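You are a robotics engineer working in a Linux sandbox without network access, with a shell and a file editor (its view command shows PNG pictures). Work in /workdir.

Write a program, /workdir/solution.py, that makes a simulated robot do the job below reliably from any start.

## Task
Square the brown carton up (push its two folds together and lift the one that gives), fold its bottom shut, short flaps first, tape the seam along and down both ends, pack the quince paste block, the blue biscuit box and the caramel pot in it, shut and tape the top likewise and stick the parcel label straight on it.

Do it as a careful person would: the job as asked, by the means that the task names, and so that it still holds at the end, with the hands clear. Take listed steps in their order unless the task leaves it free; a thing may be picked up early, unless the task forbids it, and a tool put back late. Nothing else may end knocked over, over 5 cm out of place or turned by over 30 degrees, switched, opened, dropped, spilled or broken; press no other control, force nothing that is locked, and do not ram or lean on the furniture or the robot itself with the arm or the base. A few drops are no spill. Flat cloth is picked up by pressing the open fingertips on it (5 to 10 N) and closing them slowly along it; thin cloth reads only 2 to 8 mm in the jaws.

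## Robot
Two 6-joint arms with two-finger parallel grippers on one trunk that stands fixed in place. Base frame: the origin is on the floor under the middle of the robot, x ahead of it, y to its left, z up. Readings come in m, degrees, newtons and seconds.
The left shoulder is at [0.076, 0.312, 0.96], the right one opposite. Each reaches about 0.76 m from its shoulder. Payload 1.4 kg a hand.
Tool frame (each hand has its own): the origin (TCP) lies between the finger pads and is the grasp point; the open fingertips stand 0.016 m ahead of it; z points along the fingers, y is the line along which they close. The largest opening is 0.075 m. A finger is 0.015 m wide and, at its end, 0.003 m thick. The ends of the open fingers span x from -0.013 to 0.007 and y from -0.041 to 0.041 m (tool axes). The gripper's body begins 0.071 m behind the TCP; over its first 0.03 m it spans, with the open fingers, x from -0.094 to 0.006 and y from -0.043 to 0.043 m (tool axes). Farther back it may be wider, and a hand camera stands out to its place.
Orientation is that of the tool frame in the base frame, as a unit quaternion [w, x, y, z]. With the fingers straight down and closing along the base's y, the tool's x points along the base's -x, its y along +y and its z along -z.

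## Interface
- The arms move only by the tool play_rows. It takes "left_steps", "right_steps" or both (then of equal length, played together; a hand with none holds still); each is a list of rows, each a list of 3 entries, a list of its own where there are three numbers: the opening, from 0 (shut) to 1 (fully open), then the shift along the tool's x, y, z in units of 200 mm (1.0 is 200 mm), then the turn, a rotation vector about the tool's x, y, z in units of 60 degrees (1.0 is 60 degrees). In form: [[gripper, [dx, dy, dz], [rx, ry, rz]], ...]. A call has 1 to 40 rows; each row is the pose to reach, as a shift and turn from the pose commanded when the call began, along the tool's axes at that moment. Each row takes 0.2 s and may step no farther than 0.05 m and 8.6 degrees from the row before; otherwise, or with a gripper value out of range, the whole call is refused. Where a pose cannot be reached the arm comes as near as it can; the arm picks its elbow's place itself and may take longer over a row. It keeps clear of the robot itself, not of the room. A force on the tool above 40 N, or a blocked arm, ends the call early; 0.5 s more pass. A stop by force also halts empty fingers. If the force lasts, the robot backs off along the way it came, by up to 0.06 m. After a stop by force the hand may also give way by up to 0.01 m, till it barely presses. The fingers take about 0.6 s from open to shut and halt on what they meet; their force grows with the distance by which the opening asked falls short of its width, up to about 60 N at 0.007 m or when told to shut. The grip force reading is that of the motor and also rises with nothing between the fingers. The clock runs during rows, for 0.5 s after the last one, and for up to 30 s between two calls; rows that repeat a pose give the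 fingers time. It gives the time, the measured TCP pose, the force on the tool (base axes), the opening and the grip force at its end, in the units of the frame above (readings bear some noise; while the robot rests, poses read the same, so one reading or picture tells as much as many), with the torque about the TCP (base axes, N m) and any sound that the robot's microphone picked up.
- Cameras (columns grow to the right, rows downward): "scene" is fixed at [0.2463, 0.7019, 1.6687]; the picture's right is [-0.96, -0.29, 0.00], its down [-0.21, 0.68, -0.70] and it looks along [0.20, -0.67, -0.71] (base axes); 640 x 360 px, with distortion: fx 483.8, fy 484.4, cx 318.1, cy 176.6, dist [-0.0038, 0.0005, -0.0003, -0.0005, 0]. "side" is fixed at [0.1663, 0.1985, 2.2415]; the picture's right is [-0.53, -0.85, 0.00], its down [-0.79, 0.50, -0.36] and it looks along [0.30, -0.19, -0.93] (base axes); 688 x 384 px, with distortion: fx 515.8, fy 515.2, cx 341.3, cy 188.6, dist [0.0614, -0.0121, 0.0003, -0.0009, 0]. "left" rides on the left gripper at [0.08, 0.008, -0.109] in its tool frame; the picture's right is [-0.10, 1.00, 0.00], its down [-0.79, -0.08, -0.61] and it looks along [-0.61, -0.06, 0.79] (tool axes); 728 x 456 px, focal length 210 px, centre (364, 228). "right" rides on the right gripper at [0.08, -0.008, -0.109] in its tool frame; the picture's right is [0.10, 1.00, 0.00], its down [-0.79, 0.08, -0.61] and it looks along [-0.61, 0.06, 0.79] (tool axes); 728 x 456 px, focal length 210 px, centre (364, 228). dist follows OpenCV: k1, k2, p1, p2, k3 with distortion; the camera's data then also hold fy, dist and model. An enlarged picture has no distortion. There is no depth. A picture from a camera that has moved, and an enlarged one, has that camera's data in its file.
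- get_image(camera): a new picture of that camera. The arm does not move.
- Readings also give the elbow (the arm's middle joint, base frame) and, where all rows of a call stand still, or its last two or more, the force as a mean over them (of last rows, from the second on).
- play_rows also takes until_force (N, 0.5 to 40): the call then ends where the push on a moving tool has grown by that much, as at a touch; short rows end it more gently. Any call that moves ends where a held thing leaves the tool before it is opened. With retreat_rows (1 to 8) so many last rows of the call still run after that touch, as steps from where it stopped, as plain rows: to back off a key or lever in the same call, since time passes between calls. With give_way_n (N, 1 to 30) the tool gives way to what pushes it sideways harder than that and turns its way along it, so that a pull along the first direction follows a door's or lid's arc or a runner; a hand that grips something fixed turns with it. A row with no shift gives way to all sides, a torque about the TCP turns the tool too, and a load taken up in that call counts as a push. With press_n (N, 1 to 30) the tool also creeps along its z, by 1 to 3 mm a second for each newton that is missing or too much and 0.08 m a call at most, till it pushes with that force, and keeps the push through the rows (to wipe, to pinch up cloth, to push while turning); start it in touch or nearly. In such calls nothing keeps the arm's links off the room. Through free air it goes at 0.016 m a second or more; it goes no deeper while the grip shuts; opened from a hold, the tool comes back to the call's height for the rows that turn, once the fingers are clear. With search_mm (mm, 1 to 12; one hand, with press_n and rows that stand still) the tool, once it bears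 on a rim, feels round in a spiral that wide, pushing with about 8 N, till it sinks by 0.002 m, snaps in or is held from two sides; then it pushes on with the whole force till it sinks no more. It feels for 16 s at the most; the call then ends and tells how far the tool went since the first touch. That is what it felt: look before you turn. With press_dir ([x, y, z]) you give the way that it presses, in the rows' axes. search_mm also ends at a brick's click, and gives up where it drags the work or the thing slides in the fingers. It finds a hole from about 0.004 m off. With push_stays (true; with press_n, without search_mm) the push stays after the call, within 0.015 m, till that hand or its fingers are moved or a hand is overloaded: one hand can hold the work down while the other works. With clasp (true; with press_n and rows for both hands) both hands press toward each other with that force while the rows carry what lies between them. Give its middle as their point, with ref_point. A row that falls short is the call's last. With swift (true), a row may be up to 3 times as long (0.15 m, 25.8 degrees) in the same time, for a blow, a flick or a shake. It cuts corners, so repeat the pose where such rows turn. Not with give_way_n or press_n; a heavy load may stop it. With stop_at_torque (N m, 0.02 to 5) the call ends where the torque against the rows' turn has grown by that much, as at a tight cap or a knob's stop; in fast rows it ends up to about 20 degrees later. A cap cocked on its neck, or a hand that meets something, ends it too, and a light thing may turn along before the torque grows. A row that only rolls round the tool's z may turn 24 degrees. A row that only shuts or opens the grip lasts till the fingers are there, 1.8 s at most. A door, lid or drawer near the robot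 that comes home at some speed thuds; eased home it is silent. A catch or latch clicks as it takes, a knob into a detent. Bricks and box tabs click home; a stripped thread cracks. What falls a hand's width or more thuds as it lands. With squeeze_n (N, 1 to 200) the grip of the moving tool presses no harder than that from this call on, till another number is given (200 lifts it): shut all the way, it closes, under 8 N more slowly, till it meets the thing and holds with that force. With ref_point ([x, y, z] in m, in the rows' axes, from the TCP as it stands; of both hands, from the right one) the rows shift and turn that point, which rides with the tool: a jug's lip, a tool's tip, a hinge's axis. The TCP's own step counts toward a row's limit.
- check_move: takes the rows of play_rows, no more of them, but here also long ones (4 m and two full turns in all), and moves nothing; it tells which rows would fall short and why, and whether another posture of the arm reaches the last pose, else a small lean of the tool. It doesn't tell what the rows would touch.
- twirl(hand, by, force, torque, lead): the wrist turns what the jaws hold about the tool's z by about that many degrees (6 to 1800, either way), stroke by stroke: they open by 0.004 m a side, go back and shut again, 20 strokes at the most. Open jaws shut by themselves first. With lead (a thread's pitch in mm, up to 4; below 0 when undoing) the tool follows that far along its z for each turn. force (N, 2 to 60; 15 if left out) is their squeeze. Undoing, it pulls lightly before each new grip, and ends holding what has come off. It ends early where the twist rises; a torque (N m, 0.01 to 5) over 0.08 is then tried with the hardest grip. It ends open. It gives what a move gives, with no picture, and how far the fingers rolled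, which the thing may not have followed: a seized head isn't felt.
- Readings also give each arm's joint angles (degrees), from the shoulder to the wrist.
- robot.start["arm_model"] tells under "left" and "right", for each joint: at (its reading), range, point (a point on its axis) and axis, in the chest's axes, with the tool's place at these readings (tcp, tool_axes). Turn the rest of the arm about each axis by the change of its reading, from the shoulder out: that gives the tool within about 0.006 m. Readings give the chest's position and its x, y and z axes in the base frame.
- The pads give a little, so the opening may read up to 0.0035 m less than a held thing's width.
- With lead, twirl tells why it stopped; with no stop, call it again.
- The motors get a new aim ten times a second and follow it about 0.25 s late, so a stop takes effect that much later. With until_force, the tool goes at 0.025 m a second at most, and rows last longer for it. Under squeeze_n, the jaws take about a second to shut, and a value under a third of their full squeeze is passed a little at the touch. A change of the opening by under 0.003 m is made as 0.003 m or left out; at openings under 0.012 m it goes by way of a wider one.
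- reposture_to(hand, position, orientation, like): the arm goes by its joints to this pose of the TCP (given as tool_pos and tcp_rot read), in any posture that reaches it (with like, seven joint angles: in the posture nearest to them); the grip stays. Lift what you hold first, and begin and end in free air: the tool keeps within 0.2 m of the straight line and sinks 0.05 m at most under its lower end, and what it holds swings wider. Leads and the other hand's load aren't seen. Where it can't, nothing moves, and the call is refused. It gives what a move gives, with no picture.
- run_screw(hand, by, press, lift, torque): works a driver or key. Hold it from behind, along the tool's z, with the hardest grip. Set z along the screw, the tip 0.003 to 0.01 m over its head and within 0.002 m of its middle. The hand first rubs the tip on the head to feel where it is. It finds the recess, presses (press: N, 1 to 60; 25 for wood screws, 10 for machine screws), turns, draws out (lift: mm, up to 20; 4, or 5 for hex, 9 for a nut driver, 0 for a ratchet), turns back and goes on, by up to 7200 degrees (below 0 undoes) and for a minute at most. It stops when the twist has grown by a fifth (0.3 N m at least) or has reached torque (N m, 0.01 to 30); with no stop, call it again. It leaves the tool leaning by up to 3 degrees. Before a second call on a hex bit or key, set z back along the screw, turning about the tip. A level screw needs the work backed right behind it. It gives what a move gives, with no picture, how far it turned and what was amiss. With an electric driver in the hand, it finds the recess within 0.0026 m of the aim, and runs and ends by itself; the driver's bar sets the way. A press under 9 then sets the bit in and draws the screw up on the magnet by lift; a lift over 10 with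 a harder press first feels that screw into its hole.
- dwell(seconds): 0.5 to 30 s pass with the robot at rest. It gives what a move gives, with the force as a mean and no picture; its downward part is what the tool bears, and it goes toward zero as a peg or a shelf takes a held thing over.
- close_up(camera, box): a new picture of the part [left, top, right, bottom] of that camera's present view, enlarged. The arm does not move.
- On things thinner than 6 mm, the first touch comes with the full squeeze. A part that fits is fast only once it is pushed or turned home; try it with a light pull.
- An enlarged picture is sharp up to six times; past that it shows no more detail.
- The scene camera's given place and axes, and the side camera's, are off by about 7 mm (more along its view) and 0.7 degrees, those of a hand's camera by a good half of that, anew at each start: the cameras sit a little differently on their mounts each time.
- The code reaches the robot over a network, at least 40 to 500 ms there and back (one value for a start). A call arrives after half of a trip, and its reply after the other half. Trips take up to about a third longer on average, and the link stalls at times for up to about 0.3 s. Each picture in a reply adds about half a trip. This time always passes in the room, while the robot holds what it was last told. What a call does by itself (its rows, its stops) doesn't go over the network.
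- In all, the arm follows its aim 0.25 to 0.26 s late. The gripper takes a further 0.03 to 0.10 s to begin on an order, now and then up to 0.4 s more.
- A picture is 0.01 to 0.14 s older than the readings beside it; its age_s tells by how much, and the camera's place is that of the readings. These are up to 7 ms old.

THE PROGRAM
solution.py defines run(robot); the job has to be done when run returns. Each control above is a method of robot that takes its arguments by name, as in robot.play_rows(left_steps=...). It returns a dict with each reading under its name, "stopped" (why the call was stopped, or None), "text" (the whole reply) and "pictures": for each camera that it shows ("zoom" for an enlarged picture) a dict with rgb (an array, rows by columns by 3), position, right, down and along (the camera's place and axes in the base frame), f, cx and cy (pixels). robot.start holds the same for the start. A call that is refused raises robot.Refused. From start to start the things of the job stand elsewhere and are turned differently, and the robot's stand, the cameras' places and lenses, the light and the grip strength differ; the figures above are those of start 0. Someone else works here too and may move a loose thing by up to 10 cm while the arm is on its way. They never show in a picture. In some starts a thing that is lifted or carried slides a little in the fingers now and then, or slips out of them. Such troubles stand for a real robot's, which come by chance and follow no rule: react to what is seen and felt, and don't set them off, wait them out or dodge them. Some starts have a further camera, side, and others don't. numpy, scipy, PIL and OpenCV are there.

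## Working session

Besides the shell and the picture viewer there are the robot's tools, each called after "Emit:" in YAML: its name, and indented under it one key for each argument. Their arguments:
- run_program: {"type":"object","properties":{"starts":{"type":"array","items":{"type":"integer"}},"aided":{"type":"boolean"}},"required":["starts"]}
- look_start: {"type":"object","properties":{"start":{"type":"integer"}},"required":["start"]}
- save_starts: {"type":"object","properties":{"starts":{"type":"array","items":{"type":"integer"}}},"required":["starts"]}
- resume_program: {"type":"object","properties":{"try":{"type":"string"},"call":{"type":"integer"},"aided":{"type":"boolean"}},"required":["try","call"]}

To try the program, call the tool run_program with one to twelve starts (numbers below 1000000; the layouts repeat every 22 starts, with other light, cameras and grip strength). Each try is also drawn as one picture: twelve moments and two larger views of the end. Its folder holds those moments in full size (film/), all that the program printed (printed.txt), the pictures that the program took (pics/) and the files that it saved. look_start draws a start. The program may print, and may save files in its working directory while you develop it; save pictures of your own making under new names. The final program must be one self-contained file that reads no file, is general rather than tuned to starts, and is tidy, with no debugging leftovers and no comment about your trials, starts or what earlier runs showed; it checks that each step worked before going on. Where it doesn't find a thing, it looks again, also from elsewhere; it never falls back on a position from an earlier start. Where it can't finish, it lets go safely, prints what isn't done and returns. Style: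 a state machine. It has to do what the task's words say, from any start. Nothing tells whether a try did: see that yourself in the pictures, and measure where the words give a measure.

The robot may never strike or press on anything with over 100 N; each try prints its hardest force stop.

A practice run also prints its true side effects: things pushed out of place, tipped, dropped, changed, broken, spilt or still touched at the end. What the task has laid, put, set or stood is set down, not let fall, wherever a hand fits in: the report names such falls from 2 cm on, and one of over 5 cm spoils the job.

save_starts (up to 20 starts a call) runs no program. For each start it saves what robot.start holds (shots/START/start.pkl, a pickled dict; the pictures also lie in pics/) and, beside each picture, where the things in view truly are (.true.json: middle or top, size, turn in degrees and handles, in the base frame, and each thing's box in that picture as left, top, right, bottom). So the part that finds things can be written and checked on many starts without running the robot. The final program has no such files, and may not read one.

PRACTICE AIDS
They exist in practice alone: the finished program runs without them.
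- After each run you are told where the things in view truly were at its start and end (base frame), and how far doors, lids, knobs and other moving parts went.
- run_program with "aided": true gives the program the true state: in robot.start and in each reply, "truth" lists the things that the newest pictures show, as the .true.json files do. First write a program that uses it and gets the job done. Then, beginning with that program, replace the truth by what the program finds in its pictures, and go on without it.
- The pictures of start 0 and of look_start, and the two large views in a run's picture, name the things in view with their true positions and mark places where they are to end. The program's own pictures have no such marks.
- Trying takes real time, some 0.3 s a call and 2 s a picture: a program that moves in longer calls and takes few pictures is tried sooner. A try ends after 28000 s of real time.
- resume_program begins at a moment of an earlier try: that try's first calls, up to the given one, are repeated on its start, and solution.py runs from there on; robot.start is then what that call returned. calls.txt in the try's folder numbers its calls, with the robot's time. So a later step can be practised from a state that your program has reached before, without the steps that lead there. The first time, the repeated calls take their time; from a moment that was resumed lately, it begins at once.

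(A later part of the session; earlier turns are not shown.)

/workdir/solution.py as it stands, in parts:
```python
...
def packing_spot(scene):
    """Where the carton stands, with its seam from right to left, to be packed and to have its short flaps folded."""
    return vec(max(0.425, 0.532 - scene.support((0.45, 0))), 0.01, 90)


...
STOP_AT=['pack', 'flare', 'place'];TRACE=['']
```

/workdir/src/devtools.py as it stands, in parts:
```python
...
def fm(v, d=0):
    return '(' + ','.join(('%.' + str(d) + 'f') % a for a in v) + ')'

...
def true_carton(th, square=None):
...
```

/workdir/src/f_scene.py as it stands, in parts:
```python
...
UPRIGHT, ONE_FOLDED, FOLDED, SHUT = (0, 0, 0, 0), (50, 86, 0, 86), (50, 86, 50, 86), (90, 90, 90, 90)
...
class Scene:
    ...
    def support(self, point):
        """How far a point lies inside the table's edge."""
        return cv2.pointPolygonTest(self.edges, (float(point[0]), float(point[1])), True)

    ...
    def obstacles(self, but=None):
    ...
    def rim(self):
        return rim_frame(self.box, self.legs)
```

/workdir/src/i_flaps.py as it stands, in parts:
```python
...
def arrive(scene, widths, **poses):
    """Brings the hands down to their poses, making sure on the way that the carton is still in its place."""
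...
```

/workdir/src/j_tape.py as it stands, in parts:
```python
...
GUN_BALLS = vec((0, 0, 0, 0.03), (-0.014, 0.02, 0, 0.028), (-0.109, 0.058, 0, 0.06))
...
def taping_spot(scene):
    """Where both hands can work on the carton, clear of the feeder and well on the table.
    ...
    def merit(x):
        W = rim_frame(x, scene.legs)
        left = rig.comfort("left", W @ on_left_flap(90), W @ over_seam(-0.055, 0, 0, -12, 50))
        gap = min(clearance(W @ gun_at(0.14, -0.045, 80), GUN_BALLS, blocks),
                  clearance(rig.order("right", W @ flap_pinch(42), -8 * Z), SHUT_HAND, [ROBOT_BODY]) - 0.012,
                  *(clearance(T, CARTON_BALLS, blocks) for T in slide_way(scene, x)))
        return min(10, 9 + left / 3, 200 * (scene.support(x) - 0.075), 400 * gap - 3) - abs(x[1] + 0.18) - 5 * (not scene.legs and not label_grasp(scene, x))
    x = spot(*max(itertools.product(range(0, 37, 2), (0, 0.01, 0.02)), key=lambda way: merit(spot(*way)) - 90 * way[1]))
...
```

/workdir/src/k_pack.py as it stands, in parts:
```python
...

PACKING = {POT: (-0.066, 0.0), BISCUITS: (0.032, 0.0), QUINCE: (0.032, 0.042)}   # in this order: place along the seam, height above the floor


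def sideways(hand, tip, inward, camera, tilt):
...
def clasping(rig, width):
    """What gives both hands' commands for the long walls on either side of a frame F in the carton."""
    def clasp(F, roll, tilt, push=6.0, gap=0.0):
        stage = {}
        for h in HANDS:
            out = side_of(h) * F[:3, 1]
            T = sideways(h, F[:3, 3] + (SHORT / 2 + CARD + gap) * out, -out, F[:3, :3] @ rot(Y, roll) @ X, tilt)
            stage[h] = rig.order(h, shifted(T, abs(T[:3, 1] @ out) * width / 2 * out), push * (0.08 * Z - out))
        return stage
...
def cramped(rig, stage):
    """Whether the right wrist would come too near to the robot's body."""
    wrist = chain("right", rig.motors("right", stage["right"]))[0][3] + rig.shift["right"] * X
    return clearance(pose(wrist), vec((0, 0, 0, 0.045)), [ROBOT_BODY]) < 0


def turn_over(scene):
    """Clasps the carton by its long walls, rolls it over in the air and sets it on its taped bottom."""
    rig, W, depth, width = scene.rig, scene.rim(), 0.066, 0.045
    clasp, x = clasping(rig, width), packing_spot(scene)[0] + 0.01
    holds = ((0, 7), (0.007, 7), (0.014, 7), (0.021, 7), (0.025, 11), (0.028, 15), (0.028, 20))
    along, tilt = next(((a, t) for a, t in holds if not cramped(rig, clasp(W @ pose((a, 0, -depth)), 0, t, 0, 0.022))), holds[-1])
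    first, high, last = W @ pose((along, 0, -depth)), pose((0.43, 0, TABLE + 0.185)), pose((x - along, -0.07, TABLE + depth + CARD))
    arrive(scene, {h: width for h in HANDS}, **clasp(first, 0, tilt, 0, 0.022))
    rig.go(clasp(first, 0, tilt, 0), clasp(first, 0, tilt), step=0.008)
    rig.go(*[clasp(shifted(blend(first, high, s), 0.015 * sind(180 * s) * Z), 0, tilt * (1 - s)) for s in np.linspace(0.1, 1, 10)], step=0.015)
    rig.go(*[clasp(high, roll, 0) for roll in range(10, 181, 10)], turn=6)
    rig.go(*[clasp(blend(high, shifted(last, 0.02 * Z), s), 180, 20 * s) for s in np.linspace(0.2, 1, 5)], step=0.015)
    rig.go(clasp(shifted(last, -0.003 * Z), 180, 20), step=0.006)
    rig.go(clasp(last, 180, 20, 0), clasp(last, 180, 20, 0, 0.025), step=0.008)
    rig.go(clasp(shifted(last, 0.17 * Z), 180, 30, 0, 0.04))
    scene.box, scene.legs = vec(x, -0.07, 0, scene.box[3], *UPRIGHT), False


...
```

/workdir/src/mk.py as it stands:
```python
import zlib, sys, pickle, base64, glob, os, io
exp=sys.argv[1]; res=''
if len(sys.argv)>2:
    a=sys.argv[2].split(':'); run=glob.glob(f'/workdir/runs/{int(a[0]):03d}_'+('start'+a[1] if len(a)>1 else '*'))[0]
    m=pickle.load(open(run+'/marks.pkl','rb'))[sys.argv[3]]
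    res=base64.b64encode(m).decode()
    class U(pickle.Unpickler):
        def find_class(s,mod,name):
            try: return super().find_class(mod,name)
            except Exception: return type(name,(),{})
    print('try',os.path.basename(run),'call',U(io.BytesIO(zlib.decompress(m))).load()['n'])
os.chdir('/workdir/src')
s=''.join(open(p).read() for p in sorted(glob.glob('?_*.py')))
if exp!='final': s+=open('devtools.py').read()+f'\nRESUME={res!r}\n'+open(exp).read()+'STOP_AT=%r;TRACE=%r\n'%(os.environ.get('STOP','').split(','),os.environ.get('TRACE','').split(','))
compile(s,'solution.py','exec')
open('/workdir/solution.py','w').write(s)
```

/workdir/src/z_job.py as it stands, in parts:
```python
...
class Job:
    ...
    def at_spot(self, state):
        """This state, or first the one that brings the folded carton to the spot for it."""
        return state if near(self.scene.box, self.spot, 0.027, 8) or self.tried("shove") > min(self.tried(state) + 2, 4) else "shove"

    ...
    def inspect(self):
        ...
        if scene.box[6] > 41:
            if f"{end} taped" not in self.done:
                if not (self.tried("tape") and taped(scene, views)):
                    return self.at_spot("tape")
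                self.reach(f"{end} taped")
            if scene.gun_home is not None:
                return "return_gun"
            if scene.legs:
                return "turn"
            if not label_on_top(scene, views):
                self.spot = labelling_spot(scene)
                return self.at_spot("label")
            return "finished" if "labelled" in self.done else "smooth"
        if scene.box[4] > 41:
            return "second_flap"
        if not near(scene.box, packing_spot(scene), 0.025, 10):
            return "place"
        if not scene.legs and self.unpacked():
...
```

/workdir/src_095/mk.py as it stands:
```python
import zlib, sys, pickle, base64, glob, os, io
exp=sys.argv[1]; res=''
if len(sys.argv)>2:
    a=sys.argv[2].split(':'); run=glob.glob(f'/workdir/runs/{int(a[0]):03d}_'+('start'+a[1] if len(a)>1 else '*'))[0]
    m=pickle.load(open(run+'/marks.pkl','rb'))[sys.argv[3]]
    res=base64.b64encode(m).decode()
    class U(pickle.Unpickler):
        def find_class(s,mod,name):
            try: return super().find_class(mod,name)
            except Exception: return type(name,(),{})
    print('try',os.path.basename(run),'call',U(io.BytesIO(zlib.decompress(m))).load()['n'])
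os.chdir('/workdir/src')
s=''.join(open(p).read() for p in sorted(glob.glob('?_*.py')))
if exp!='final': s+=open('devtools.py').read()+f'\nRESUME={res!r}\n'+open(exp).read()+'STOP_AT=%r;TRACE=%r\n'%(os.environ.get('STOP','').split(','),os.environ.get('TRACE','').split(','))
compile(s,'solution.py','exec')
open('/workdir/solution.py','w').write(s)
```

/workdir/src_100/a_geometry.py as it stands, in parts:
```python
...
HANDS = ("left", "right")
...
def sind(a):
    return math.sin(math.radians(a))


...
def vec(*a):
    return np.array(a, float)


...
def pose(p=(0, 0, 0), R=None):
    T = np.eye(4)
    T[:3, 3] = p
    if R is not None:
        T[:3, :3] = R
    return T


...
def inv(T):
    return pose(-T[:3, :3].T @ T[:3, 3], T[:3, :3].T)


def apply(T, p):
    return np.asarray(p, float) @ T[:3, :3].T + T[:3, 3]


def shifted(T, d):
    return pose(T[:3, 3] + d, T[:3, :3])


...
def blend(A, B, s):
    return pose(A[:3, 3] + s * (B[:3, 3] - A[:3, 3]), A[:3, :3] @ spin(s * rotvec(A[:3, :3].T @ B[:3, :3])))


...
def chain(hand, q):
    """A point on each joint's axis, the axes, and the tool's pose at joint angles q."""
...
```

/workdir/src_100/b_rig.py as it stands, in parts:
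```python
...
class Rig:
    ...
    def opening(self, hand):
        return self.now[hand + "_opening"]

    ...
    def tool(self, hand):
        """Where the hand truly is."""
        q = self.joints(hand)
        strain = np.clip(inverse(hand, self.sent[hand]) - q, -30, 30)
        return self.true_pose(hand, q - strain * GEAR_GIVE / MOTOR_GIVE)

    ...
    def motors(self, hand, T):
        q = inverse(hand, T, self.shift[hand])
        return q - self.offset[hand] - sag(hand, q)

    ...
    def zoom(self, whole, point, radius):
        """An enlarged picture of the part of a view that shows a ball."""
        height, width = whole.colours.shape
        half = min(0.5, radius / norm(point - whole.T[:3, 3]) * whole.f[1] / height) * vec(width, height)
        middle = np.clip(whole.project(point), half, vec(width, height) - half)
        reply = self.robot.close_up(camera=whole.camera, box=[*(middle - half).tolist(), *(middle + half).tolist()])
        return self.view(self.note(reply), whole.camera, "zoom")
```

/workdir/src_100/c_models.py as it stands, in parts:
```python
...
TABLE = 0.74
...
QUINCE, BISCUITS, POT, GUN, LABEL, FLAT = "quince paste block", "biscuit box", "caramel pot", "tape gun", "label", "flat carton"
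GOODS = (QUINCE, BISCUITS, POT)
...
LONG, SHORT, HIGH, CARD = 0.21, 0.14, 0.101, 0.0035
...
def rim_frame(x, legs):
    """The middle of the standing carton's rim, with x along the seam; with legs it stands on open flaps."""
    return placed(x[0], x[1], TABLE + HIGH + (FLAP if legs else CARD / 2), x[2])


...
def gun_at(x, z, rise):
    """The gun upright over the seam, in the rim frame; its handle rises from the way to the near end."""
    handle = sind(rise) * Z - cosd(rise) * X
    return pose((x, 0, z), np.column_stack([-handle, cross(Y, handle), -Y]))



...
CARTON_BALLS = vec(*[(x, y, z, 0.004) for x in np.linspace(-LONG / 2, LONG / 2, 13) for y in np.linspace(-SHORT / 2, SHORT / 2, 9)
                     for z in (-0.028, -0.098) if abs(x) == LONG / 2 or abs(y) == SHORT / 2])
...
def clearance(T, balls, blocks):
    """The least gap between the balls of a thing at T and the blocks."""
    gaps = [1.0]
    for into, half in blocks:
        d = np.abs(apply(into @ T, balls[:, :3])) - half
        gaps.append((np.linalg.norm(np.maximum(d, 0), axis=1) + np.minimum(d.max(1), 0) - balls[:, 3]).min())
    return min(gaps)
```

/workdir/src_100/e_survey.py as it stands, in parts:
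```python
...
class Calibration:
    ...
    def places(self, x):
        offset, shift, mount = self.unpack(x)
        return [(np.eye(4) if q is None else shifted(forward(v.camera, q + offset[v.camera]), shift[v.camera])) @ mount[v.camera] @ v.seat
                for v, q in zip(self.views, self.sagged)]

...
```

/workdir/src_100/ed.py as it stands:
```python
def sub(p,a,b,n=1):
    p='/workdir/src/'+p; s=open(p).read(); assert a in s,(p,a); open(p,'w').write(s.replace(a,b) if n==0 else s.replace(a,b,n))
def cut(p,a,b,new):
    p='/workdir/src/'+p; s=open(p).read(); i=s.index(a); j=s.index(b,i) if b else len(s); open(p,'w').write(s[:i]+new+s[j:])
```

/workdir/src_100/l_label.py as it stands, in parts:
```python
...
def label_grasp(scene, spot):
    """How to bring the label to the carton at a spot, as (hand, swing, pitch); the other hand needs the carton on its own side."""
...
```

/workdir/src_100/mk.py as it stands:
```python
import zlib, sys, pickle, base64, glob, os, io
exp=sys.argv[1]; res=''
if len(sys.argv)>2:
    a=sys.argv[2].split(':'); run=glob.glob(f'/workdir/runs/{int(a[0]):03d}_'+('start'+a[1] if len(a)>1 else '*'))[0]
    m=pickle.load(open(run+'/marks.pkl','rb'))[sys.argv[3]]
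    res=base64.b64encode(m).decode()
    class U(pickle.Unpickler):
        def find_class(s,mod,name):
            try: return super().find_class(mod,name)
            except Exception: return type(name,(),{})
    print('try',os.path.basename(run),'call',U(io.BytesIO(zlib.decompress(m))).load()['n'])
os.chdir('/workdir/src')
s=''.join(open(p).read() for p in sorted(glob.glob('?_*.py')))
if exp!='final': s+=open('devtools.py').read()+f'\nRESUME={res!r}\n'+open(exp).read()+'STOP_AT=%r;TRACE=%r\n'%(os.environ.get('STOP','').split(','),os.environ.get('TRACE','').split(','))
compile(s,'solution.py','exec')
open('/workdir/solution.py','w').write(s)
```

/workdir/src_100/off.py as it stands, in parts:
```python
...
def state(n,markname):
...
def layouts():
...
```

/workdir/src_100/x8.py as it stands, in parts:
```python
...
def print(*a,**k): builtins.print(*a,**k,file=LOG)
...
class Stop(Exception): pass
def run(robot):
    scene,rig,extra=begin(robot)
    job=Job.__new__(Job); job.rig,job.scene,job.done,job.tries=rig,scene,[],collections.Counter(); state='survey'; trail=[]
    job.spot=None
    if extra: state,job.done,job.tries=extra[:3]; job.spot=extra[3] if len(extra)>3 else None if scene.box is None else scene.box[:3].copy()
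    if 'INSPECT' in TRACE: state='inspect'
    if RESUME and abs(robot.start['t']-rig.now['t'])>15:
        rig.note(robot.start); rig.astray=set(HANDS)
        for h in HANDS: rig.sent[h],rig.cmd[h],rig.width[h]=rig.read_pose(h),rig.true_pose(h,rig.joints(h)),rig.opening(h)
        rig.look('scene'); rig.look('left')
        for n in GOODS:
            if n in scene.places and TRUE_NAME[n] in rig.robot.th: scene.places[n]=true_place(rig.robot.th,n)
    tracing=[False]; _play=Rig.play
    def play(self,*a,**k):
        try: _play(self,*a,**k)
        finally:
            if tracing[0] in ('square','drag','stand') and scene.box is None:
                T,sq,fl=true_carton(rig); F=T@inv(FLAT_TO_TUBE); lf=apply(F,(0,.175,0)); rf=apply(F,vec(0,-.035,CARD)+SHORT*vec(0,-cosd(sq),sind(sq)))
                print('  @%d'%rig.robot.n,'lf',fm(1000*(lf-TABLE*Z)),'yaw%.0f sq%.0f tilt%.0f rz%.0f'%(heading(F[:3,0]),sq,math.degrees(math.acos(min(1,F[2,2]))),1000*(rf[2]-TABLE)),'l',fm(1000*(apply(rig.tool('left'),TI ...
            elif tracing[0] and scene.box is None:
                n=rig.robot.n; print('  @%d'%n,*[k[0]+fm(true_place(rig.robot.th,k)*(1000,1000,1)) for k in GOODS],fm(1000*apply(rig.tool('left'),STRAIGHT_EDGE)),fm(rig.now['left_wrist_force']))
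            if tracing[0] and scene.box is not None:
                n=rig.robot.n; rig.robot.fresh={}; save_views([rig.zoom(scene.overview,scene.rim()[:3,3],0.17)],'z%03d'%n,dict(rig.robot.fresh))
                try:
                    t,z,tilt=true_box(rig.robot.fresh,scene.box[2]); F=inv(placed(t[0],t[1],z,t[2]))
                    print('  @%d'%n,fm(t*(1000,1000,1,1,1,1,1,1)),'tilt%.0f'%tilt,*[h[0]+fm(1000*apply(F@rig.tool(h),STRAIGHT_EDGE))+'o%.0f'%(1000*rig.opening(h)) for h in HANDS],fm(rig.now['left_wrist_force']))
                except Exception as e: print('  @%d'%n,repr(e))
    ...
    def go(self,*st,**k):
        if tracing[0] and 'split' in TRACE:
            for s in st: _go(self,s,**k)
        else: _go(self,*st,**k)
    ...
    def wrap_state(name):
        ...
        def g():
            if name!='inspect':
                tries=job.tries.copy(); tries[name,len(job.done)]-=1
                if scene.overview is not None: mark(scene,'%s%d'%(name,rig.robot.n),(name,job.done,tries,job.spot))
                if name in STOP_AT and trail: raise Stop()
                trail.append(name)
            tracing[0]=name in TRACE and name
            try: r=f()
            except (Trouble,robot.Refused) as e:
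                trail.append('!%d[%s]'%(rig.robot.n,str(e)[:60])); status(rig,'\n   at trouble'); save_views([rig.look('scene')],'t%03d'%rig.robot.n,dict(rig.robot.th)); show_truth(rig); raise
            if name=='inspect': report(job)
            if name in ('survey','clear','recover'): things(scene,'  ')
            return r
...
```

```bash
cd /workdir; cut -c1-220 $(ls -d runs/*_start75 | tail -1)/log.txt | head -40; grep -h "MARK\|trouble\|box (" runs/100_start68/log.txt | cut -c1-150 | sed -n 4,14p; cd src; TRACE=first_flaps,INSPECT STOP=second_flap python3 mk.py x8.py 100:68 place168
```

```text
MARK tape208 t354
 slid (-3.7,1.2,1.1) 9 0.0 a0 [[78. 12.]] R(382,-184,91)T(383,-187,93,-143,-100,78)
 slid (-3.6,1.2,0.6) 9 0.6 a-0 [[78. 12.]] R(118,-149,31)T(118,-148,31,49,1,-2)
   confirm (-1,4,-0) 0.93
   hold (-53,3,8)
 slid (-3.9,1.2,0.6) 9 0.0 a0 [[73. 11.]] box (1,-2,0) [[63. 65.]] R(139,2,-36)T(142,3,-32,78,0,-2)
 130,-44(130,1,-46)0 120,-44(116,2,-43)0 120,-44(116,1,-43)1 120,-44(116,0,-42)1 120,-30(114,-2,-29)2 120,-14(113,-1,-16)3 120,-12(118,-0,-12)3 124,22(124,1,19)3 97,22(96,1,25)3 95,14(94,-8,13)4 80,14(94,-6,13)4 60,14(84
 20,14(10,1,13)8 -10,14(-14,0,13)9 -40,14(-45,-1,14)11 -70,14(-78,-1,10)12 -89,14(-91,1,11)13 -100,20(-104,7,17)13 slid (-4.0,0.1,1.4) 9 -3.3 a1 [[78. 12.]] box (-1,2,0) [[15.  3.]] R(-104,8,17)T(-103,7,16,43,1,-2)
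 -129,18(-126,2,20)13 -126,-32(-130,-1,-33)13 -120,-32(-123,1,-36)13 -120,-32(-122,1,-32)13 -120,-32(-121,1,-32)14 -120,-32(-121,1,-31)14 -120,-16(-121,-1,-20)14 -120,-16(-121,-2,-17)15 -120,-35(-121,2,-27)15 -120,-35(-1
 -120,-50(-123,1,-54)0
   taped (1.0,1.0,1.0,1.0,1.0,1.0,1.0,1.0,1.0,1.0,1.0,1.0)
   box (454,-284,-28,90,90,90,90,90) e (-2,-1,-0,-1,-6,-9,-2,-8)  a0.89
   (wide search 1)
MARK turn315 t512
   confirm (-0,0,0) 0.70

   at trouble L p(529,149,1053) e(-1,-1,0) 0.4d F(2,-0,1) o44.8 | R p(528,-147,1052) e(-2,2,-1) 0.5d F(-4,-1,-2) o44.8
 T: sq89.9 bb=90 fb=90 ft=1 lb=90 rb=90 p(448,-67,848) x(-1.00,0.03,-0.00) y(0.00,0.00,-1.00)
inspect: the carton is not to be seen

   at trouble L p(527,150,1052) e(-3,0,-1) 0.5d F(-0,0,-1) o59.8 | R p(528,-149,1052) e(-2,-1,0) 0.8d F(-4,-0,-3) o59.8
 T: sq89.9 bb=90 fb=90 ft=1 lb=90 rb=90 p(448,-67,848) x(-1.00,0.03,-0.00) y(0.00,0.00,-1.00)
inspect: the carton is not to be seen

   at trouble L p(532,150,1051) e(2,0,-2) 0.3d F(-3,-0,-2) o74.5 | R p(530,-148,1052) e(-0,1,-1) 0.4d F(5,1,3) o74.9
 T: sq89.9 bb=90 fb=90 ft=1 lb=90 rb=90 p(448,-67,848) x(-1.00,0.03,-0.00) y(0.00,0.00,-1.00)
inspect: the carton is not to be seen

   at trouble L p(529,147,1056) e(-1,-2,3) 0.6d F(-6,1,-3) o74.5 | R p(529,-147,1051) e(-1,2,-1) 0.4d F(-5,0,-2) o74.9
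 T: sq89.9 bb=90 fb=90 ft=1 lb=90 rb=90 p(448,-67,848) x(-1.00,0.03,-0.00) y(0.00,0.00,-1.00)
inspect: the carton is not to be seen

   at trouble L p(529,148,1053) e(-1,-1,1) 0.5d F(-1,-1,0) o74.5 | R p(528,-152,1052) e(-2,-3,-0) 0.2d F(-5,-1,-2) o74.9
 T: sq89.9 bb=90 fb=90 ft=1 lb=90 rb=90 p(448,-67,848) x(-1.00,0.03,-0.00) y(0.00,0.00,-1.00)
inspect: the carton is not to be seen

   at trouble L p(528,150,1054) e(-2,-0,1) 0.4d F(-6,1,-4) o74.5 | R p(528,-148,1053) e(-2,0,1) 0.2d F(2,0,1) o74.9
 T: sq89.9 bb=90 fb=90 ft=1 lb=90 rb=90 p(448,-67,848) x(-1.00,0.03,-0.00) y(0.00,0.00,-1.00)
inspect: the carton is not to be seen
Given up at 'inspect'. Not done: caramel pot packed, biscuit box packed, quince paste block packed, top taped, labelled.
MARK stand125 t222
   box (426,5,90,90,-0,-0,0,-0) e (-3,3,0,-1,-0,-3,0,1)  a0.93
MARK first_flaps141 t252
   box (377,3,87,91,21,80,0,84) e (-4,3,-0,2,-7,-72,1,-82)  a0.87
MARK place168 t310
   box (426,8,90,91,21,80,-0,84) e (-4,1,0,-0,-9,-71,1,-80)  a0.87
MARK spread181 t330
   box (407,-1,81,91,21,80,-0,84) e (-4,2,-0,1,-9,-71,2,-77)  a0.87
MARK spread192 t346
   box (397,-3,77,91,21,80,-0,84) e (-4,2,-0,1,-7,-70,2,-74)  a0.88
MARK place204 t365
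try 100_start68 call 168
```

```bash
cd /workdir/src; cat > /tmp/t3.py <<'E'
exec(open('/workdir/src/off.py').read())
scene,rig=state('105:75','turn315')
W=scene.rim(); clasp=clasping(rig,0.045)
for a,t in ((0, 7), (0.007, 7), (0.014, 7), (0.021, 7), (0.025, 11), (0.028, 15), (0.028, 20),(0,12),(0,15),(0,20),(0.01,12),(0.01,15)):
    st=clasp(W@pose((a,0,-.066)),0,t,0,0.022); p=chain('right',rig.motors('right',st['right']))[0]
    print(a,t,fm(1000*p[3]),cramped(rig,st),fm(st['right'][:3,2],2),fm(st['left'][:3,2],2))
print(fm(1000*rig.shift['right']),fm(1000*rig.shift['left']))
E
python3 /tmp/t3.py; ls ../runs/105_start75/film; sed -n '/^31[3-9]\|^32[0-9]/p' ../runs/105_start75/calls.txt | tr '\n' ';'
```

```text
0 7 (190,-422,886) True (0.76,0.64,-0.07) (-0.43,-0.90,-0.06)
0.007 7 (196,-426,883) True (0.76,0.65,-0.07) (-0.43,-0.90,-0.06)
0.014 7 (202,-430,880) True (0.76,0.65,-0.07) (-0.43,-0.90,-0.06)
0.021 7 (208,-434,879) True (0.75,0.65,-0.07) (-0.43,-0.90,-0.06)
0.025 11 (208,-433,880) True (0.77,0.63,-0.08) (-0.40,-0.91,-0.08)
0.028 15 (208,-432,882) True (0.78,0.61,-0.09) (-0.38,-0.92,-0.09)
0.028 20 (205,-428,885) True (0.80,0.59,-0.11) (-0.35,-0.93,-0.11)
0 12 (187,-418,890) True (0.78,0.62,-0.09) (-0.40,-0.91,-0.08)
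0 15 (185,-415,893) True (0.79,0.60,-0.11) (-0.38,-0.92,-0.09)
0 20 (182,-410,898) True (0.81,0.56,-0.14) (-0.35,-0.93,-0.11)
0.01 12 (195,-424,886) True (0.78,0.62,-0.09) (-0.40,-0.91,-0.08)
0.01 15 (193,-422,888) True (0.79,0.61,-0.10) (-0.38,-0.92,-0.09)
(2,4,11) (8,-0,7)
00_0s.png
01_39s.png
02_77s.png
03_135s.png
04_205s.png
05_303s.png
06_391s.png
07_512s.png
08_647s.png
09_764s.png
10_823s.png
11_890s.png
313 512.6 s close_up;314 512.8 s get_image;315 513.0 s get_image;316 541.0 s play_rows;317 541.1 s close_up;318 541.3 s get_image;319 541.5 s get_image;320 543.2 s play_rows;321 544.0 s play_rows;322 544.8 s play_rows;323 545.6 s play_rows;324 548.4 s play_rows;325 555.2 s play_rows;326 563.2 s play_rows;327 565.8 s play_rows;328 567.2 s play_rows;329 569.2 s play_rows;
```

```bash
cd /workdir/src; cat > /tmp/e2.py <<'E'
from ed import *
sub('x8.py',"""            if tracing[0] and scene.box is not None:
""","""            if tracing[0]=='turn':
                n=rig.robot.n; rig.zoom(scene.overview,vec(.44,-.1,.9),0.25); T,sq,fl=true_carton(rig)
                print('  @%d'%n,fm(1000*T[:3,3]),fm(T[:3,0],2),*[h[0]+''.join(fm(1000*apply(inv(T)@rig.tool(h),(0,s*rig.opening(h)/2,.016))) for s in (-1,1)) for h in HANDS])
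            elif tracing[0] and scene.box is not None:
""")
E
PYTHONPATH=. python3 /tmp/e2.py; sed -i 's/for roll in range(10, 181, 10)\], turn=6)/for roll in range(10, 181, 10)], turn=6)/' k_pack.py; cat > /tmp/e3.py <<'E'
from ed import *
sub('x8.py',"            for s in st: _go(self,s,**k)","            m=3 if tracing[0]=='turn' else 1\n            for i in range(0,len(st),m): _go(self,*st[i:i+m],**k)")
sub('x8.py',"            if name!='inspect':","            if name=='inspect' and 'inspect' in STOP_AT and trail: raise Stop()\n            if name!='inspect':")
E
PYTHONPATH=. python3 /tmp/e3.py; TRACE=turn,split STOP=inspect python3 mk.py x8.py 105:75 turn315
```

```text
try 105_start75 call 315
```

Emit:
resume_program:
  try: "105_start75"
  call: 315
  aided: true

```text
start 75: the program ran to its end; ended at 558 s after 45 calls; force stops 0; side effects: none; picture: runs/106_start75/film.png
truly, at the start (base frame, m): brown carton middle [0.526, -0.291, 0.742], turned -65.0 degrees; quince paste block middle [0.567, -0.072, 0.758], turned 159.0 degrees; brown carton inside top [0.485, -0.31, 0.813], turned -65.0 degrees; blue biscuit box middle [0.532, 0.201, 0.761], turned -177.0 degrees; caramel pot middle [0.506, 0.053, 0.764], turned 170.0 degrees; parcel label middle [0.722, 0.013, 0.815], turned -65.0 degrees; brown carton left bottom flap middle [0.436, -0.294, 0.748], turned to 0.0 degrees (shut 90.0, open 0.0); brown carton front bottom flap middle [0.448, -0.328, 0.742], turned to 0.0 degrees (shut 90.0, open 0.0); brown carton left wall middle [0.511, -0.259, 0.748], turned to 2.0 degrees (shut 90.0, open 0.0); brown carton left top flap middle [0.585, -0.224, 0.748], turned to 0.0 degrees (shut 90.0, open 0.0); brown carton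 back bottom flap middle [0.507, -0.454, 0.751], turned to 0.0 degrees (shut 90.0, open 0.0); brown carton front top flap middle [0.604, -0.254, 0.742], turned to 0.0 degrees (shut 90.0, open 0.0); brown carton back wall middle [0.585, -0.418, 0.751], turned to 178.0 degrees (shut 90.0, open 0.0); brown carton right bottom flap middle [0.526, -0.484, 0.744], turned to -0.0 degrees (shut 90.0, open 0.0); brown carton right wall middle [0.6, -0.45, 0.744], turned to 2.0 degrees (shut 90.0, open 0.0); brown carton back top flap middle [0.663, -0.381, 0.751], turned to 0.0 degrees (shut 90.0, open 0.0)
truly, at the end (base frame, m): brown carton middle [0.48, 0.004, 0.792], turned -2.0 degrees; quince paste block middle [0.719, 0.261, 0.758], turned -180.0 degrees; brown carton inside top [0.477, -0.067, 0.748], turned -2.0 degrees; blue biscuit box middle [0.544, 0.26, 0.761], turned -180.0 degrees; caramel pot middle [0.435, 0.259, 0.764], turned -56.0 degrees; parcel label middle [0.722, 0.013, 0.815], turned -65.0 degrees; brown carton back top flap middle [0.475, -0.139, 0.879], turned to 0.7 degrees (shut 90.0, open 0.0); brown carton front top flap middle [0.48, 0.003, 0.879], turned to 1.5 degrees (shut 90.0, open 0.0); brown carton left top flap middle [0.371, -0.064, 0.875], turned to 1.0 degrees (shut 90.0, open 0.0); brown carton back wall middle [0.475, -0.139, 0.792], turned to 90.1 degrees (shut 90.0, open 0.0); brown carton right top flap middle [0.584, -0.071, 0.875], turned to 0.0 degrees (shut 90.0, open 0.0); brown carton left wall middle [0.37, -0.064, 0.792], turned to 89.9 degrees (shut 90.0, open 0.0); brown carton front bottom flap middle [0.478, -0.031, 0.742], turned to 90.2 degrees (shut 90.0, open 0.0); brown carton back bottom flap middle [0.476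, -0.104, 0.742], turned to 90.2 degrees (shut 90.0, open 0.0); brown carton right wall middle [0.584, -0.071, 0.792], turned to 89.9 degrees (shut 90.0, open 0.0); brown carton left bottom flap middle [0.406, -0.065, 0.746], turned to 89.9 degrees (shut 90.0, open 0.0)
truly, parts that move: brown carton left bottom flap turns from 90 (shut) to 0 (open) degrees: 0 at the start, 0 to 90 on the way, 89.9 at the end; brown carton front bottom flap turns from 90 (shut) to 0 (open) degrees: 0 at the start, 0 to 90.3 on the way, 90.2 at the end; brown carton left wall turns from 90 (shut) to 0 (open) degrees: 2 at the start, 2 to 89.9 on the way, 89.9 at the end; brown carton left top flap turns from 90 (shut) to 0 (open) degrees: 0 at the start, 0 to 1 on the way, 1 at the end; brown carton back bottom flap turns from 90 (shut) to 0 (open) degrees: 0 at the start, 0 to 90.4 on the way, 90.2 at the end; brown carton front top flap turns from 90 (shut) to 0 (open) degrees: 0 at the start, 0 to 2.4 on the way, 1.5 at the end; brown carton back wall turns from 90 (shut) to 0 (open) degrees: 178 at the start, 90.1 to 178 on the way, 90.1 at the end; brown carton right bottom flap turns from 90 (shut) to 0 (open) degrees: -0 at the start, -0 to 90 on the way, 89.9 at the end
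turn
['squared', 'bottom taped']
```

```bash
cd /workdir; cut -c1-220 $(ls -d runs/*_start75 | tail -1)/log.txt | head -40
```

```text
MARK turn315 t512
  @316 (456,-285,861) (0.00,-0.00,-1.00) l(-27,33,-107)(-72,35,-101) r(-69,23,105)(-24,23,110)
   confirm (2,-0,2) 0.68
  @321 (456,-285,861) (0.00,-0.00,-1.00) l(37,29,-103)(-8,32,-98) r(1,21,104)(45,18,109)
  @323 (456,-285,861) (0.00,-0.00,-1.00) l(39,31,-103)(-6,33,-98) r(-10,25,105)(35,25,110)
  @325 (456,-285,861) (0.00,-0.00,-1.00) l(45,28,-102)(1,31,-97) r(-8,23,105)(36,22,110)
  @327 (456,-285,861) (0.00,-0.00,-1.00) l(43,28,-102)(-2,31,-97) r(-8,23,104)(36,21,109)
  @329 (453,-285,862) (0.00,0.00,-1.00) l(33,26,-74)(-12,28,-69) r(-7,22,73)(38,21,78)
  @331 (438,-202,893) (0.09,-0.10,-0.99) l(34,21,-78)(-10,28,-70) r(-6,23,72)(38,17,73)
  @333 (424,-118,917) (0.14,-0.06,-0.99) l(33,21,-76)(-12,28,-71) r(-6,23,71)(38,16,73)
  @335 (412,-29,932) (0.19,-0.04,-0.98) l(33,20,-75)(-12,28,-72) r(-5,23,74)(39,14,75)
  @337 (408,0,933) (0.19,-0.02,-0.98) l(33,20,-75)(-12,28,-72) r(-6,23,75)(38,14,75)
  @339 (418,1,943) (-0.30,-0.02,-0.95) l(34,16,-74)(-10,26,-72) r(-2,20,74)(41,10,75)
  @341 (433,1,946) (-0.74,-0.00,-0.68) l(38,16,-73)(-6,25,-72) r(1,20,75)(45,10,75)
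  @343 (447,3,945) (-0.98,-0.01,-0.21) l(40,16,-72)(-4,25,-72) r(4,20,75)(48,11,74)
  @345 (456,3,935) (-0.95,-0.03,0.32) l(43,18,-72)(-1,26,-72) r(6,20,77)(50,12,74)
  @347 (458,2,921) (-0.65,-0.03,0.76) l(45,21,-72)(0,29,-72) r(7,23,77)(51,15,74)
  @349 (454,2,906) (-0.17,-0.03,0.99) l(45,24,-72)(0,31,-72) r(6,25,78)(50,18,75)
  @351 (467,-39,850) (-0.08,-0.02,1.00) l(44,26,-72)(-1,29,-79) r(6,23,83)(50,20,74)
  @353 (475,-71,799) (0.02,0.06,1.00) l(64,24,-71)(22,23,-89) r(10,21,86)(53,22,75)
  @355 (477,-68,792) (0.00,-0.00,1.00) l(53,24,-72)(10,23,-86) r(10,18,88)(52,19,75)
  @357 (477,-68,792) (0.00,-0.00,1.00) l(39,25,-94)(-4,25,-109) r(-6,20,113)(36,20,97)
  @359 (477,-68,792) (0.00,-0.00,1.00) l(203,31,-110)(164,33,-133) r(164,20,137)(202,20,114)
```

```bash
cd /workdir/src; cat > /tmp/e4.py <<'E'
from ed import *
cut('k_pack.py','def turn_over(scene):','    rig.go(*[clasp(high, roll, 0)','''def turning_hold(scene):
    """How far beyond its middle the carton has to be clasped for turning, lest the right wrist be cramped."""
    clasp = clasping(scene.rig, TURNING_WIDTH)
    return next((along for along in (0, 0.007, 0.014, 0.021)
                 if not cramped(scene.rig, clasp(scene.rim() @ pose((along, 0, -TURNING_DEPTH)), 0, 7, 0, 0.022))), 0.028)


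def turn_over(scene):
    """Clasps the carton by its long walls, rolls it over in the air and sets it on its taped bottom."""
    rig, clasp, along, x = scene.rig, clasping(scene.rig, TURNING_WIDTH), turning_hold(scene), packing_spot(scene)[0] + 0.01
    first, high = scene.rim() @ pose((along, 0, -TURNING_DEPTH)), pose((0.43, 0, TABLE + 0.185))
    last = pose((x - along, -0.07, TABLE + TURNING_DEPTH + CARD))
    arrive(scene, {h: TURNING_WIDTH for h in HANDS}, **clasp(first, 0, 7, 0, 0.022))
    rig.go(clasp(first, 0, 7, 0), clasp(first, 0, 7), step=0.008)
    rig.go(*[clasp(shifted(blend(first, high, s), 0.015 * sind(180 * s) * Z), 0, 7 - 7 * s) for s in np.linspace(0.1, 1, 10)], step=0.015)
''')
sub('k_pack.py',"height above the floor\n","height above the floor\nTURNING_DEPTH, TURNING_WIDTH = 0.066, 0.045                                       # below the rim; between a hand's fingertips\n")
sub('k_pack.py','vec((0, 0, 0, 0.045))','vec((0, 0, 0, 0.041))')
sub('k_pack.py','def clasp(F, roll, tilt, push=6.0, gap=0.0):','def clasp(F, roll, tilt, push=7.0, gap=0.0):')
sub('k_pack.py','push * (0.08 * Z - out)','push * (0.07 * Z - out)')
sub('z_job.py','''                return "turn"
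''','''                self.spot = vec(packing_spot(scene)[0] + 0.01, -0.15, -8)
                return self.at_spot("turn") if turning_hold(scene) > 0.015 else "turn"
''')
sub('j_tape.py','''        return min(10, 9 + left / 3, 200 * (scene.support(x) - 0.075), 400 * gap - 3) - abs(x[1] + 0.18) - 5 * (not scene.legs and not label_grasp(scene, x))''',
'''        hinders_next_step = 50 * max(0.0, -0.235 - x[1]) if scene.legs else 5 * (not label_grasp(scene, x))
        return min(10, 9 + left / 3, 200 * (scene.support(x) - 0.075), 400 * gap - 3) - abs(x[1] + 0.18) - hinders_next_step''')
E
PYTHONPATH=. python3 /tmp/e4.py; cat > /tmp/t4.py <<'E'
exec(open('/workdir/src/off.py').read())
import io,contextlib,time
for n,(r,mk) in layouts().items():
    scene,rig=state(r,mk)
    for g in GOODS: scene.places.pop(g,None)
    scene.legs=True; scene.box=vec(*packing_spot(scene),90,*ONE_FOLDED)
    with contextlib.redirect_stdout(io.StringIO()): sp=taping_spot(scene)
    scene.box[:3]=sp+(0.008,-0.008,-1); B=scene.obstacles(GUN); t=vec(packing_spot(scene)[0] + 0.01, -0.15, -8)
    print(n,fm(scene.places[LABEL]*(1000,1000,1)),fm(sp*(1000,1000,1)),'sup%.0f'%(1000*scene.support(sp)),'sh%.0f'%(1000*rig.shift['right'][0]),turning_hold(scene),'gap %.0f %.0f'%(1000*clearance(rim_frame(t,True),CARTON_BALLS,B),1000*clearance(rim_frame(sp,True)@gun_at(.14,-.045,80),GUN_BALLS,B)))
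E
python3 /tmp/t4.py; TRACE=INSPECT STOP=place,flare python3 mk.py x8.py 100:51 turn322
```

```text
0 (723,29,-13) (455,-231,-18) sup103 sh11 0 gap 134 242
1 (620,193,-29) (445,-178,-10) sup197 sh14 0 gap 222 287
2 (655,-110,21) (440,-170,-8) sup145 sh14 0 gap 35 38
3 (749,9,-21) (445,-242,-20) sup101 sh-1 0 gap 153 256
4 (696,-106,11) (454,-223,-18) sup113 sh10 0 gap 82 108
5 (681,-45,-17) (442,-182,-10) sup144 sh11 0 gap 70 106
6 (671,140,28) (438,-179,-10) sup143 sh7 0 gap 193 264
7 (703,109,-11) (413,-241,-20) sup105 sh-33 0.028 gap 183 338
8 (754,-34,-9) (443,-236,-18) sup50 sh-1 0 gap 93 209
9 (717,10,25) (448,-242,-20) sup57 sh2 0 gap 91 237
10 (641,45,-5) (446,-177,-10) sup196 sh15 0 gap 95 168
11 (693,44,-10) (428,-194,-12) sup128 sh-7 0 gap 128 205
12 (645,-146,2) (434,-197,-12) sup188 sh-1 0 gap 37 38
13 (660,113,-0) (429,-180,-10) sup133 sh-2 0 gap 162 239
14 (661,6,0) (440,-179,-10) sup144 sh9 0 gap 80 135
15 (703,-81,-0) (448,-238,-18) sup104 sh4 0 gap 93 143
16 (709,13,0) (457,-227,-18) sup113 sh12 0 gap 120 213
17 (665,67,-3) (432,-177,-10) sup136 sh1 0 gap 126 194
18 (663,-79,18) (434,-176,-10) sup134 sh3 0 gap 53 69
19 (612,109,0) (418,-208,-14) sup170 sh-20 0.014 gap 143 266
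20 (630,52,-23) (450,-201,-14) sup199 sh12 0 gap 104 197
21 (672,187,-10) (434,-180,-10) sup130 sh3 0 gap 239 317
try 100_start51 call 322
```

Emit:
resume_program:
  try: "100_start51"
  call: 322
  aided: true

```text
start 51: the program ran to its end; ended at 678 s after 34 calls; force stops 0; side effects: none; picture: runs/107_start51/film.png
truly, at the start (base frame, m): brown carton middle [0.415, -0.142, 0.742], turned -82.0 degrees; quince paste block middle [0.509, 0.036, 0.758], turned -140.0 degrees; brown carton inside top [0.371, -0.148, 0.813], turned -82.0 degrees; blue biscuit box middle [0.568, 0.183, 0.761], turned -59.0 degrees; caramel pot middle [0.398, 0.159, 0.764], turned 95.0 degrees; parcel label middle [0.699, 0.11, 0.815], turned -101.0 degrees; brown carton left bottom flap middle [0.329, -0.118, 0.748], turned to 0.0 degrees (shut 90.0, open 0.0); brown carton front bottom flap middle [0.33, -0.153, 0.742], turned to 0.0 degrees (shut 90.0, open 0.0); brown carton left wall middle [0.411, -0.107, 0.748], turned to 2.0 degrees (shut 90.0, open 0.0); brown carton back bottom flap middle [0.348, -0.292, 0.751], turned to 0.0 degrees (shut 90.0, open 0.0); brown carton left top flap middle [0.492, -0.096, 0.748], turned to 0.0 degrees (shut 90.0, open 0.0); brown carton front top flap middle [0.501, -0.13, 0.742], turned to 0.0 degrees (shut 90.0, open 0.0); brown carton back wall middle [0.434, -0.28, 0.751], turned to 178.0 degrees (shut 90.0, open 0.0); brown carton back top flap middle [0.52, -0.269, 0.751], turned to 0.0 degrees (shut 90.0, open 0.0)
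truly, at the end (base frame, m): brown carton middle [0.438, 0.005, 0.792], turned 0.0 degrees; quince paste block middle [0.535, 0.246, 0.758], turned -179.0 degrees; brown carton inside top [0.438, -0.067, 0.748], turned 0.0 degrees; blue biscuit box middle [0.536, 0.336, 0.761], turned 0.0 degrees; caramel pot middle [0.338, 0.334, 0.764], turned -132.0 degrees; parcel label middle [0.699, 0.11, 0.815], turned -101.0 degrees; brown carton front top flap middle [0.438, 0.004, 0.879], turned to 0.8 degrees (shut 90.0, open 0.0); brown carton back top flap middle [0.437, -0.139, 0.879], turned to 0.1 degrees (shut 90.0, open 0.0); brown carton left top flap middle [0.331, -0.067, 0.875], turned to 1.0 degrees (shut 90.0, open 0.0); brown carton back wall middle [0.437, -0.139, 0.792], turned to 89.8 degrees (shut 90.0, open 0.0); brown carton left wall middle [0.33, -0.067, 0.792], turned to 90.2 degrees (shut 90.0, open 0.0); brown carton right top flap middle [0.544, -0.067, 0.875], turned to 0.0 degrees (shut 90.0, open 0.0)
truly, parts that move: brown carton left bottom flap turns from 90 (shut) to 0 (open) degrees: 0 at the start, 0 to 117.6 on the way, 89.9 at the end; brown carton front bottom flap turns from 90 (shut) to 0 (open) degrees: 0 at the start, -0.5 to 90.4 on the way, 90.2 at the end; brown carton left wall turns from 90 (shut) to 0 (open) degrees: 2 at the start, 2 to 135 on the way, 90.2 at the end; brown carton back bottom flap turns from 90 (shut) to 0 (open) degrees: 0 at the start, -11.7 to 90.4 on the way, 90.2 at the end; brown carton left top flap turns from 90 (shut) to 0 (open) degrees: 0 at the start, 0 to 6.2 on the way, 1 at the end; brown carton front top flap turns from 90 (shut) to 0 (open) degrees: 0 at the start, -0.3 to 4.1 on the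 way, 0.8 at the end; brown carton back wall turns from 90 (shut) to 0 (open) degrees: 178 at the start, 45 to 178 on the way, 89.8 at the end; brown carton back top flap turns from 90 (shut) to 0 (open) degrees: 0 at the start, -1.9 to 3 on the way, 0.1 at the end
shove turn
['squared', 'bottom taped']
```

```bash
cd /workdir; cut -c1-220 $(ls -d runs/*_start51 | tail -1)/log.txt | head -40; cd src;  TRACE=first_flaps,INSPECT STOP=second_flap python3 mk.py x8.py 100:68 place168
```

```text
   box (425,-261,-24,90,90,90,90,90) e (6,1,1,-1,-5,-4,-8,0)  a0.91
MARK shove326 t613
   confirm (-3,-2,-1) 0.82
   box (460,-161,-9,90,90,90,90,90) e (5,1,-0,-0,-8,-10,-5,0)  a0.94
MARK turn340 t638
   confirm (-1,2,2) 0.65
   box (437,-67,-0,90,0,0,1,1) e (5,1,-0,-0,2,2,-2,2)  a0.96
MARK place356 t676
try 100_start68 call 168
```

```bash
cd /workdir/src; cat > /tmp/e5.py <<'E'
from ed import *
sub('j_tape.py','''        hinders_next_step = 50 * max(0.0, -0.235 - x[1]) if scene.legs else 5 * (not label_grasp(scene, x))
''','''        bars_label = not scene.legs and not label_grasp(scene, x)
''')
sub('j_tape.py','- hinders_next_step','- 5 * bars_label')
E
PYTHONPATH=. python3 /tmp/e5.py; cat > /tmp/e6.py <<'E'
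from ed import *
sub('x8.py',"    if 'INSPECT' in TRACE: state='inspect'\n","    if 'INSPECT' in TRACE: state='inspect'\n    if 'S84' in TRACE: scene.box[4:]=0,84,0,84\n")
E
PYTHONPATH=. python3 /tmp/e6.py; TRACE=first_flaps,INSPECT,S84 STOP=second_flap python3 mk.py x8.py 100:68 place168
```

```text
try 100_start68 call 168
```

Emit:
resume_program:
  try: "100_start68"
  call: 168
  aided: true

```text
start 68: the program ran to its end; ended at 614 s after 162 calls; force stops 0; side effects: none; picture: runs/108_start68/film.png
truly, at the start (base frame, m): brown carton middle [0.492, -0.266, 0.742], turned -84.0 degrees; quince paste block middle [0.4, -0.07, 0.758], turned 143.0 degrees; brown carton inside top [0.448, -0.271, 0.813], turned -84.0 degrees; blue biscuit box middle [0.526, 0.034, 0.761], turned -80.0 degrees; caramel pot middle [0.39, 0.123, 0.764], turned -27.0 degrees; parcel label middle [0.659, -0.113, 0.815], turned -70.0 degrees; brown carton left bottom flap middle [0.407, -0.24, 0.748], turned to 0.0 degrees (shut 90.0, open 0.0); brown carton front bottom flap middle [0.407, -0.275, 0.742], turned to 0.0 degrees (shut 90.0, open 0.0); brown carton left wall middle [0.488, -0.231, 0.748], turned to 2.0 degrees (shut 90.0, open 0.0); brown carton back bottom flap middle [0.422, -0.415, 0.751], turned to 0.0 degrees (shut 90.0, open 0.0); brown carton right bottom flap middle [0.43, -0.449, 0.744], turned to -0.0 degrees (shut 90.0, open 0.0); brown carton back wall middle [0.508, -0.405, 0.751], turned to 178.0 degrees (shut 90.0, open 0.0); brown carton left top flap middle [0.57, -0.222, 0.748], turned to 0.0 degrees (shut 90.0, open 0.0); brown carton front top flap middle [0.578, -0.256, 0.742], turned to 0.0 degrees (shut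 90.0, open 0.0); brown carton right wall middle [0.512, -0.44, 0.744], turned to 2.0 degrees (shut 90.0, open 0.0); brown carton back top flap middle [0.594, -0.395, 0.751], turned to 0.0 degrees (shut 90.0, open 0.0)
truly, at the end (base frame, m): brown carton middle [0.353, 0.025, 0.861], turned -97.0 degrees; quince paste block middle [0.678, 0.261, 0.758], turned 180.0 degrees; brown carton inside top [0.424, 0.016, 0.906], turned -97.0 degrees; blue biscuit box middle [0.436, 0.254, 0.761], turned -1.0 degrees; caramel pot middle [0.54, 0.259, 0.764], turned 108.0 degrees; parcel label middle [0.659, -0.113, 0.815], turned -70.0 degrees; brown carton left bottom flap middle [0.431, 0.084, 0.912], turned to 84.7 degrees (shut 90.0, open 0.0); brown carton front bottom flap middle [0.352, 0.025, 0.948], turned to -0.9 degrees (shut 90.0, open 0.0); brown carton left wall middle [0.437, 0.119, 0.861], turned to 87.3 degrees (shut 90.0, open 0.0); brown carton back bottom flap middle [0.467, 0.004, 0.935], turned to 50.8 degrees (shut 90.0, open 0.0); brown carton left top flap middle [0.437, 0.118, 0.779], turned to 1.1 degrees (shut 90.0, open 0.0); brown carton right bottom flap middle [0.416, -0.058, 0.909], turned to 88.6 degrees (shut 90.0, open 0.0); brown carton right wall middle [0.41, -0.093, 0.861], turned to 87.3 degrees (shut 90.0, open 0.0); brown carton back wall middle [0.494, 0.0, 0.861], turned to 92.7 degrees (shut 90.0, open 0.0); brown carton front top flap middle [0.353, 0.025, 0.775], turned to 0.5 degrees (shut 90.0, open 0.0); brown carton right top flap middle [0.41, -0.093, 0.779], turned to -0.1 degrees (shut 90.0, open 0.0)
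truly, parts that move: brown carton left bottom flap turns from 90 (shut) to 0 (open) degrees: 0 at the start, 0 to 118.1 on the way, 84.7 at the end; brown carton front bottom flap turns from 90 (shut) to 0 (open) degrees: 0 at the start, -1 to 0.5 on the way, -0.9 at the end; brown carton left wall turns from 90 (shut) to 0 (open) degrees: 2 at the start, 2 to 89.9 on the way, 87.3 at the end; brown carton back bottom flap turns from 90 (shut) to 0 (open) degrees: 0 at the start, -0.1 to 90.3 on the way, 50.8 at the end; brown carton right bottom flap turns from 90 (shut) to 0 (open) degrees: -0 at the start, -0 to 117.6 on the way, 88.6 at the end; brown carton back wall turns from 90 (shut) to 0 (open) degrees: 178 at the start, 90.1 to 178 on the way, 92.7 at the end; brown carton left top flap turns from 90 (shut) to 0 (open) degrees: 0 at the start, 0 to 1.2 on the way, 1.1 at the end; brown carton front top flap turns from 90 (shut) to 0 (open) degrees: 0 at the start, -0.2 to 4 on the way, 0.5 at the end
place first_flaps place first_flaps place first_flaps
['squared']
```

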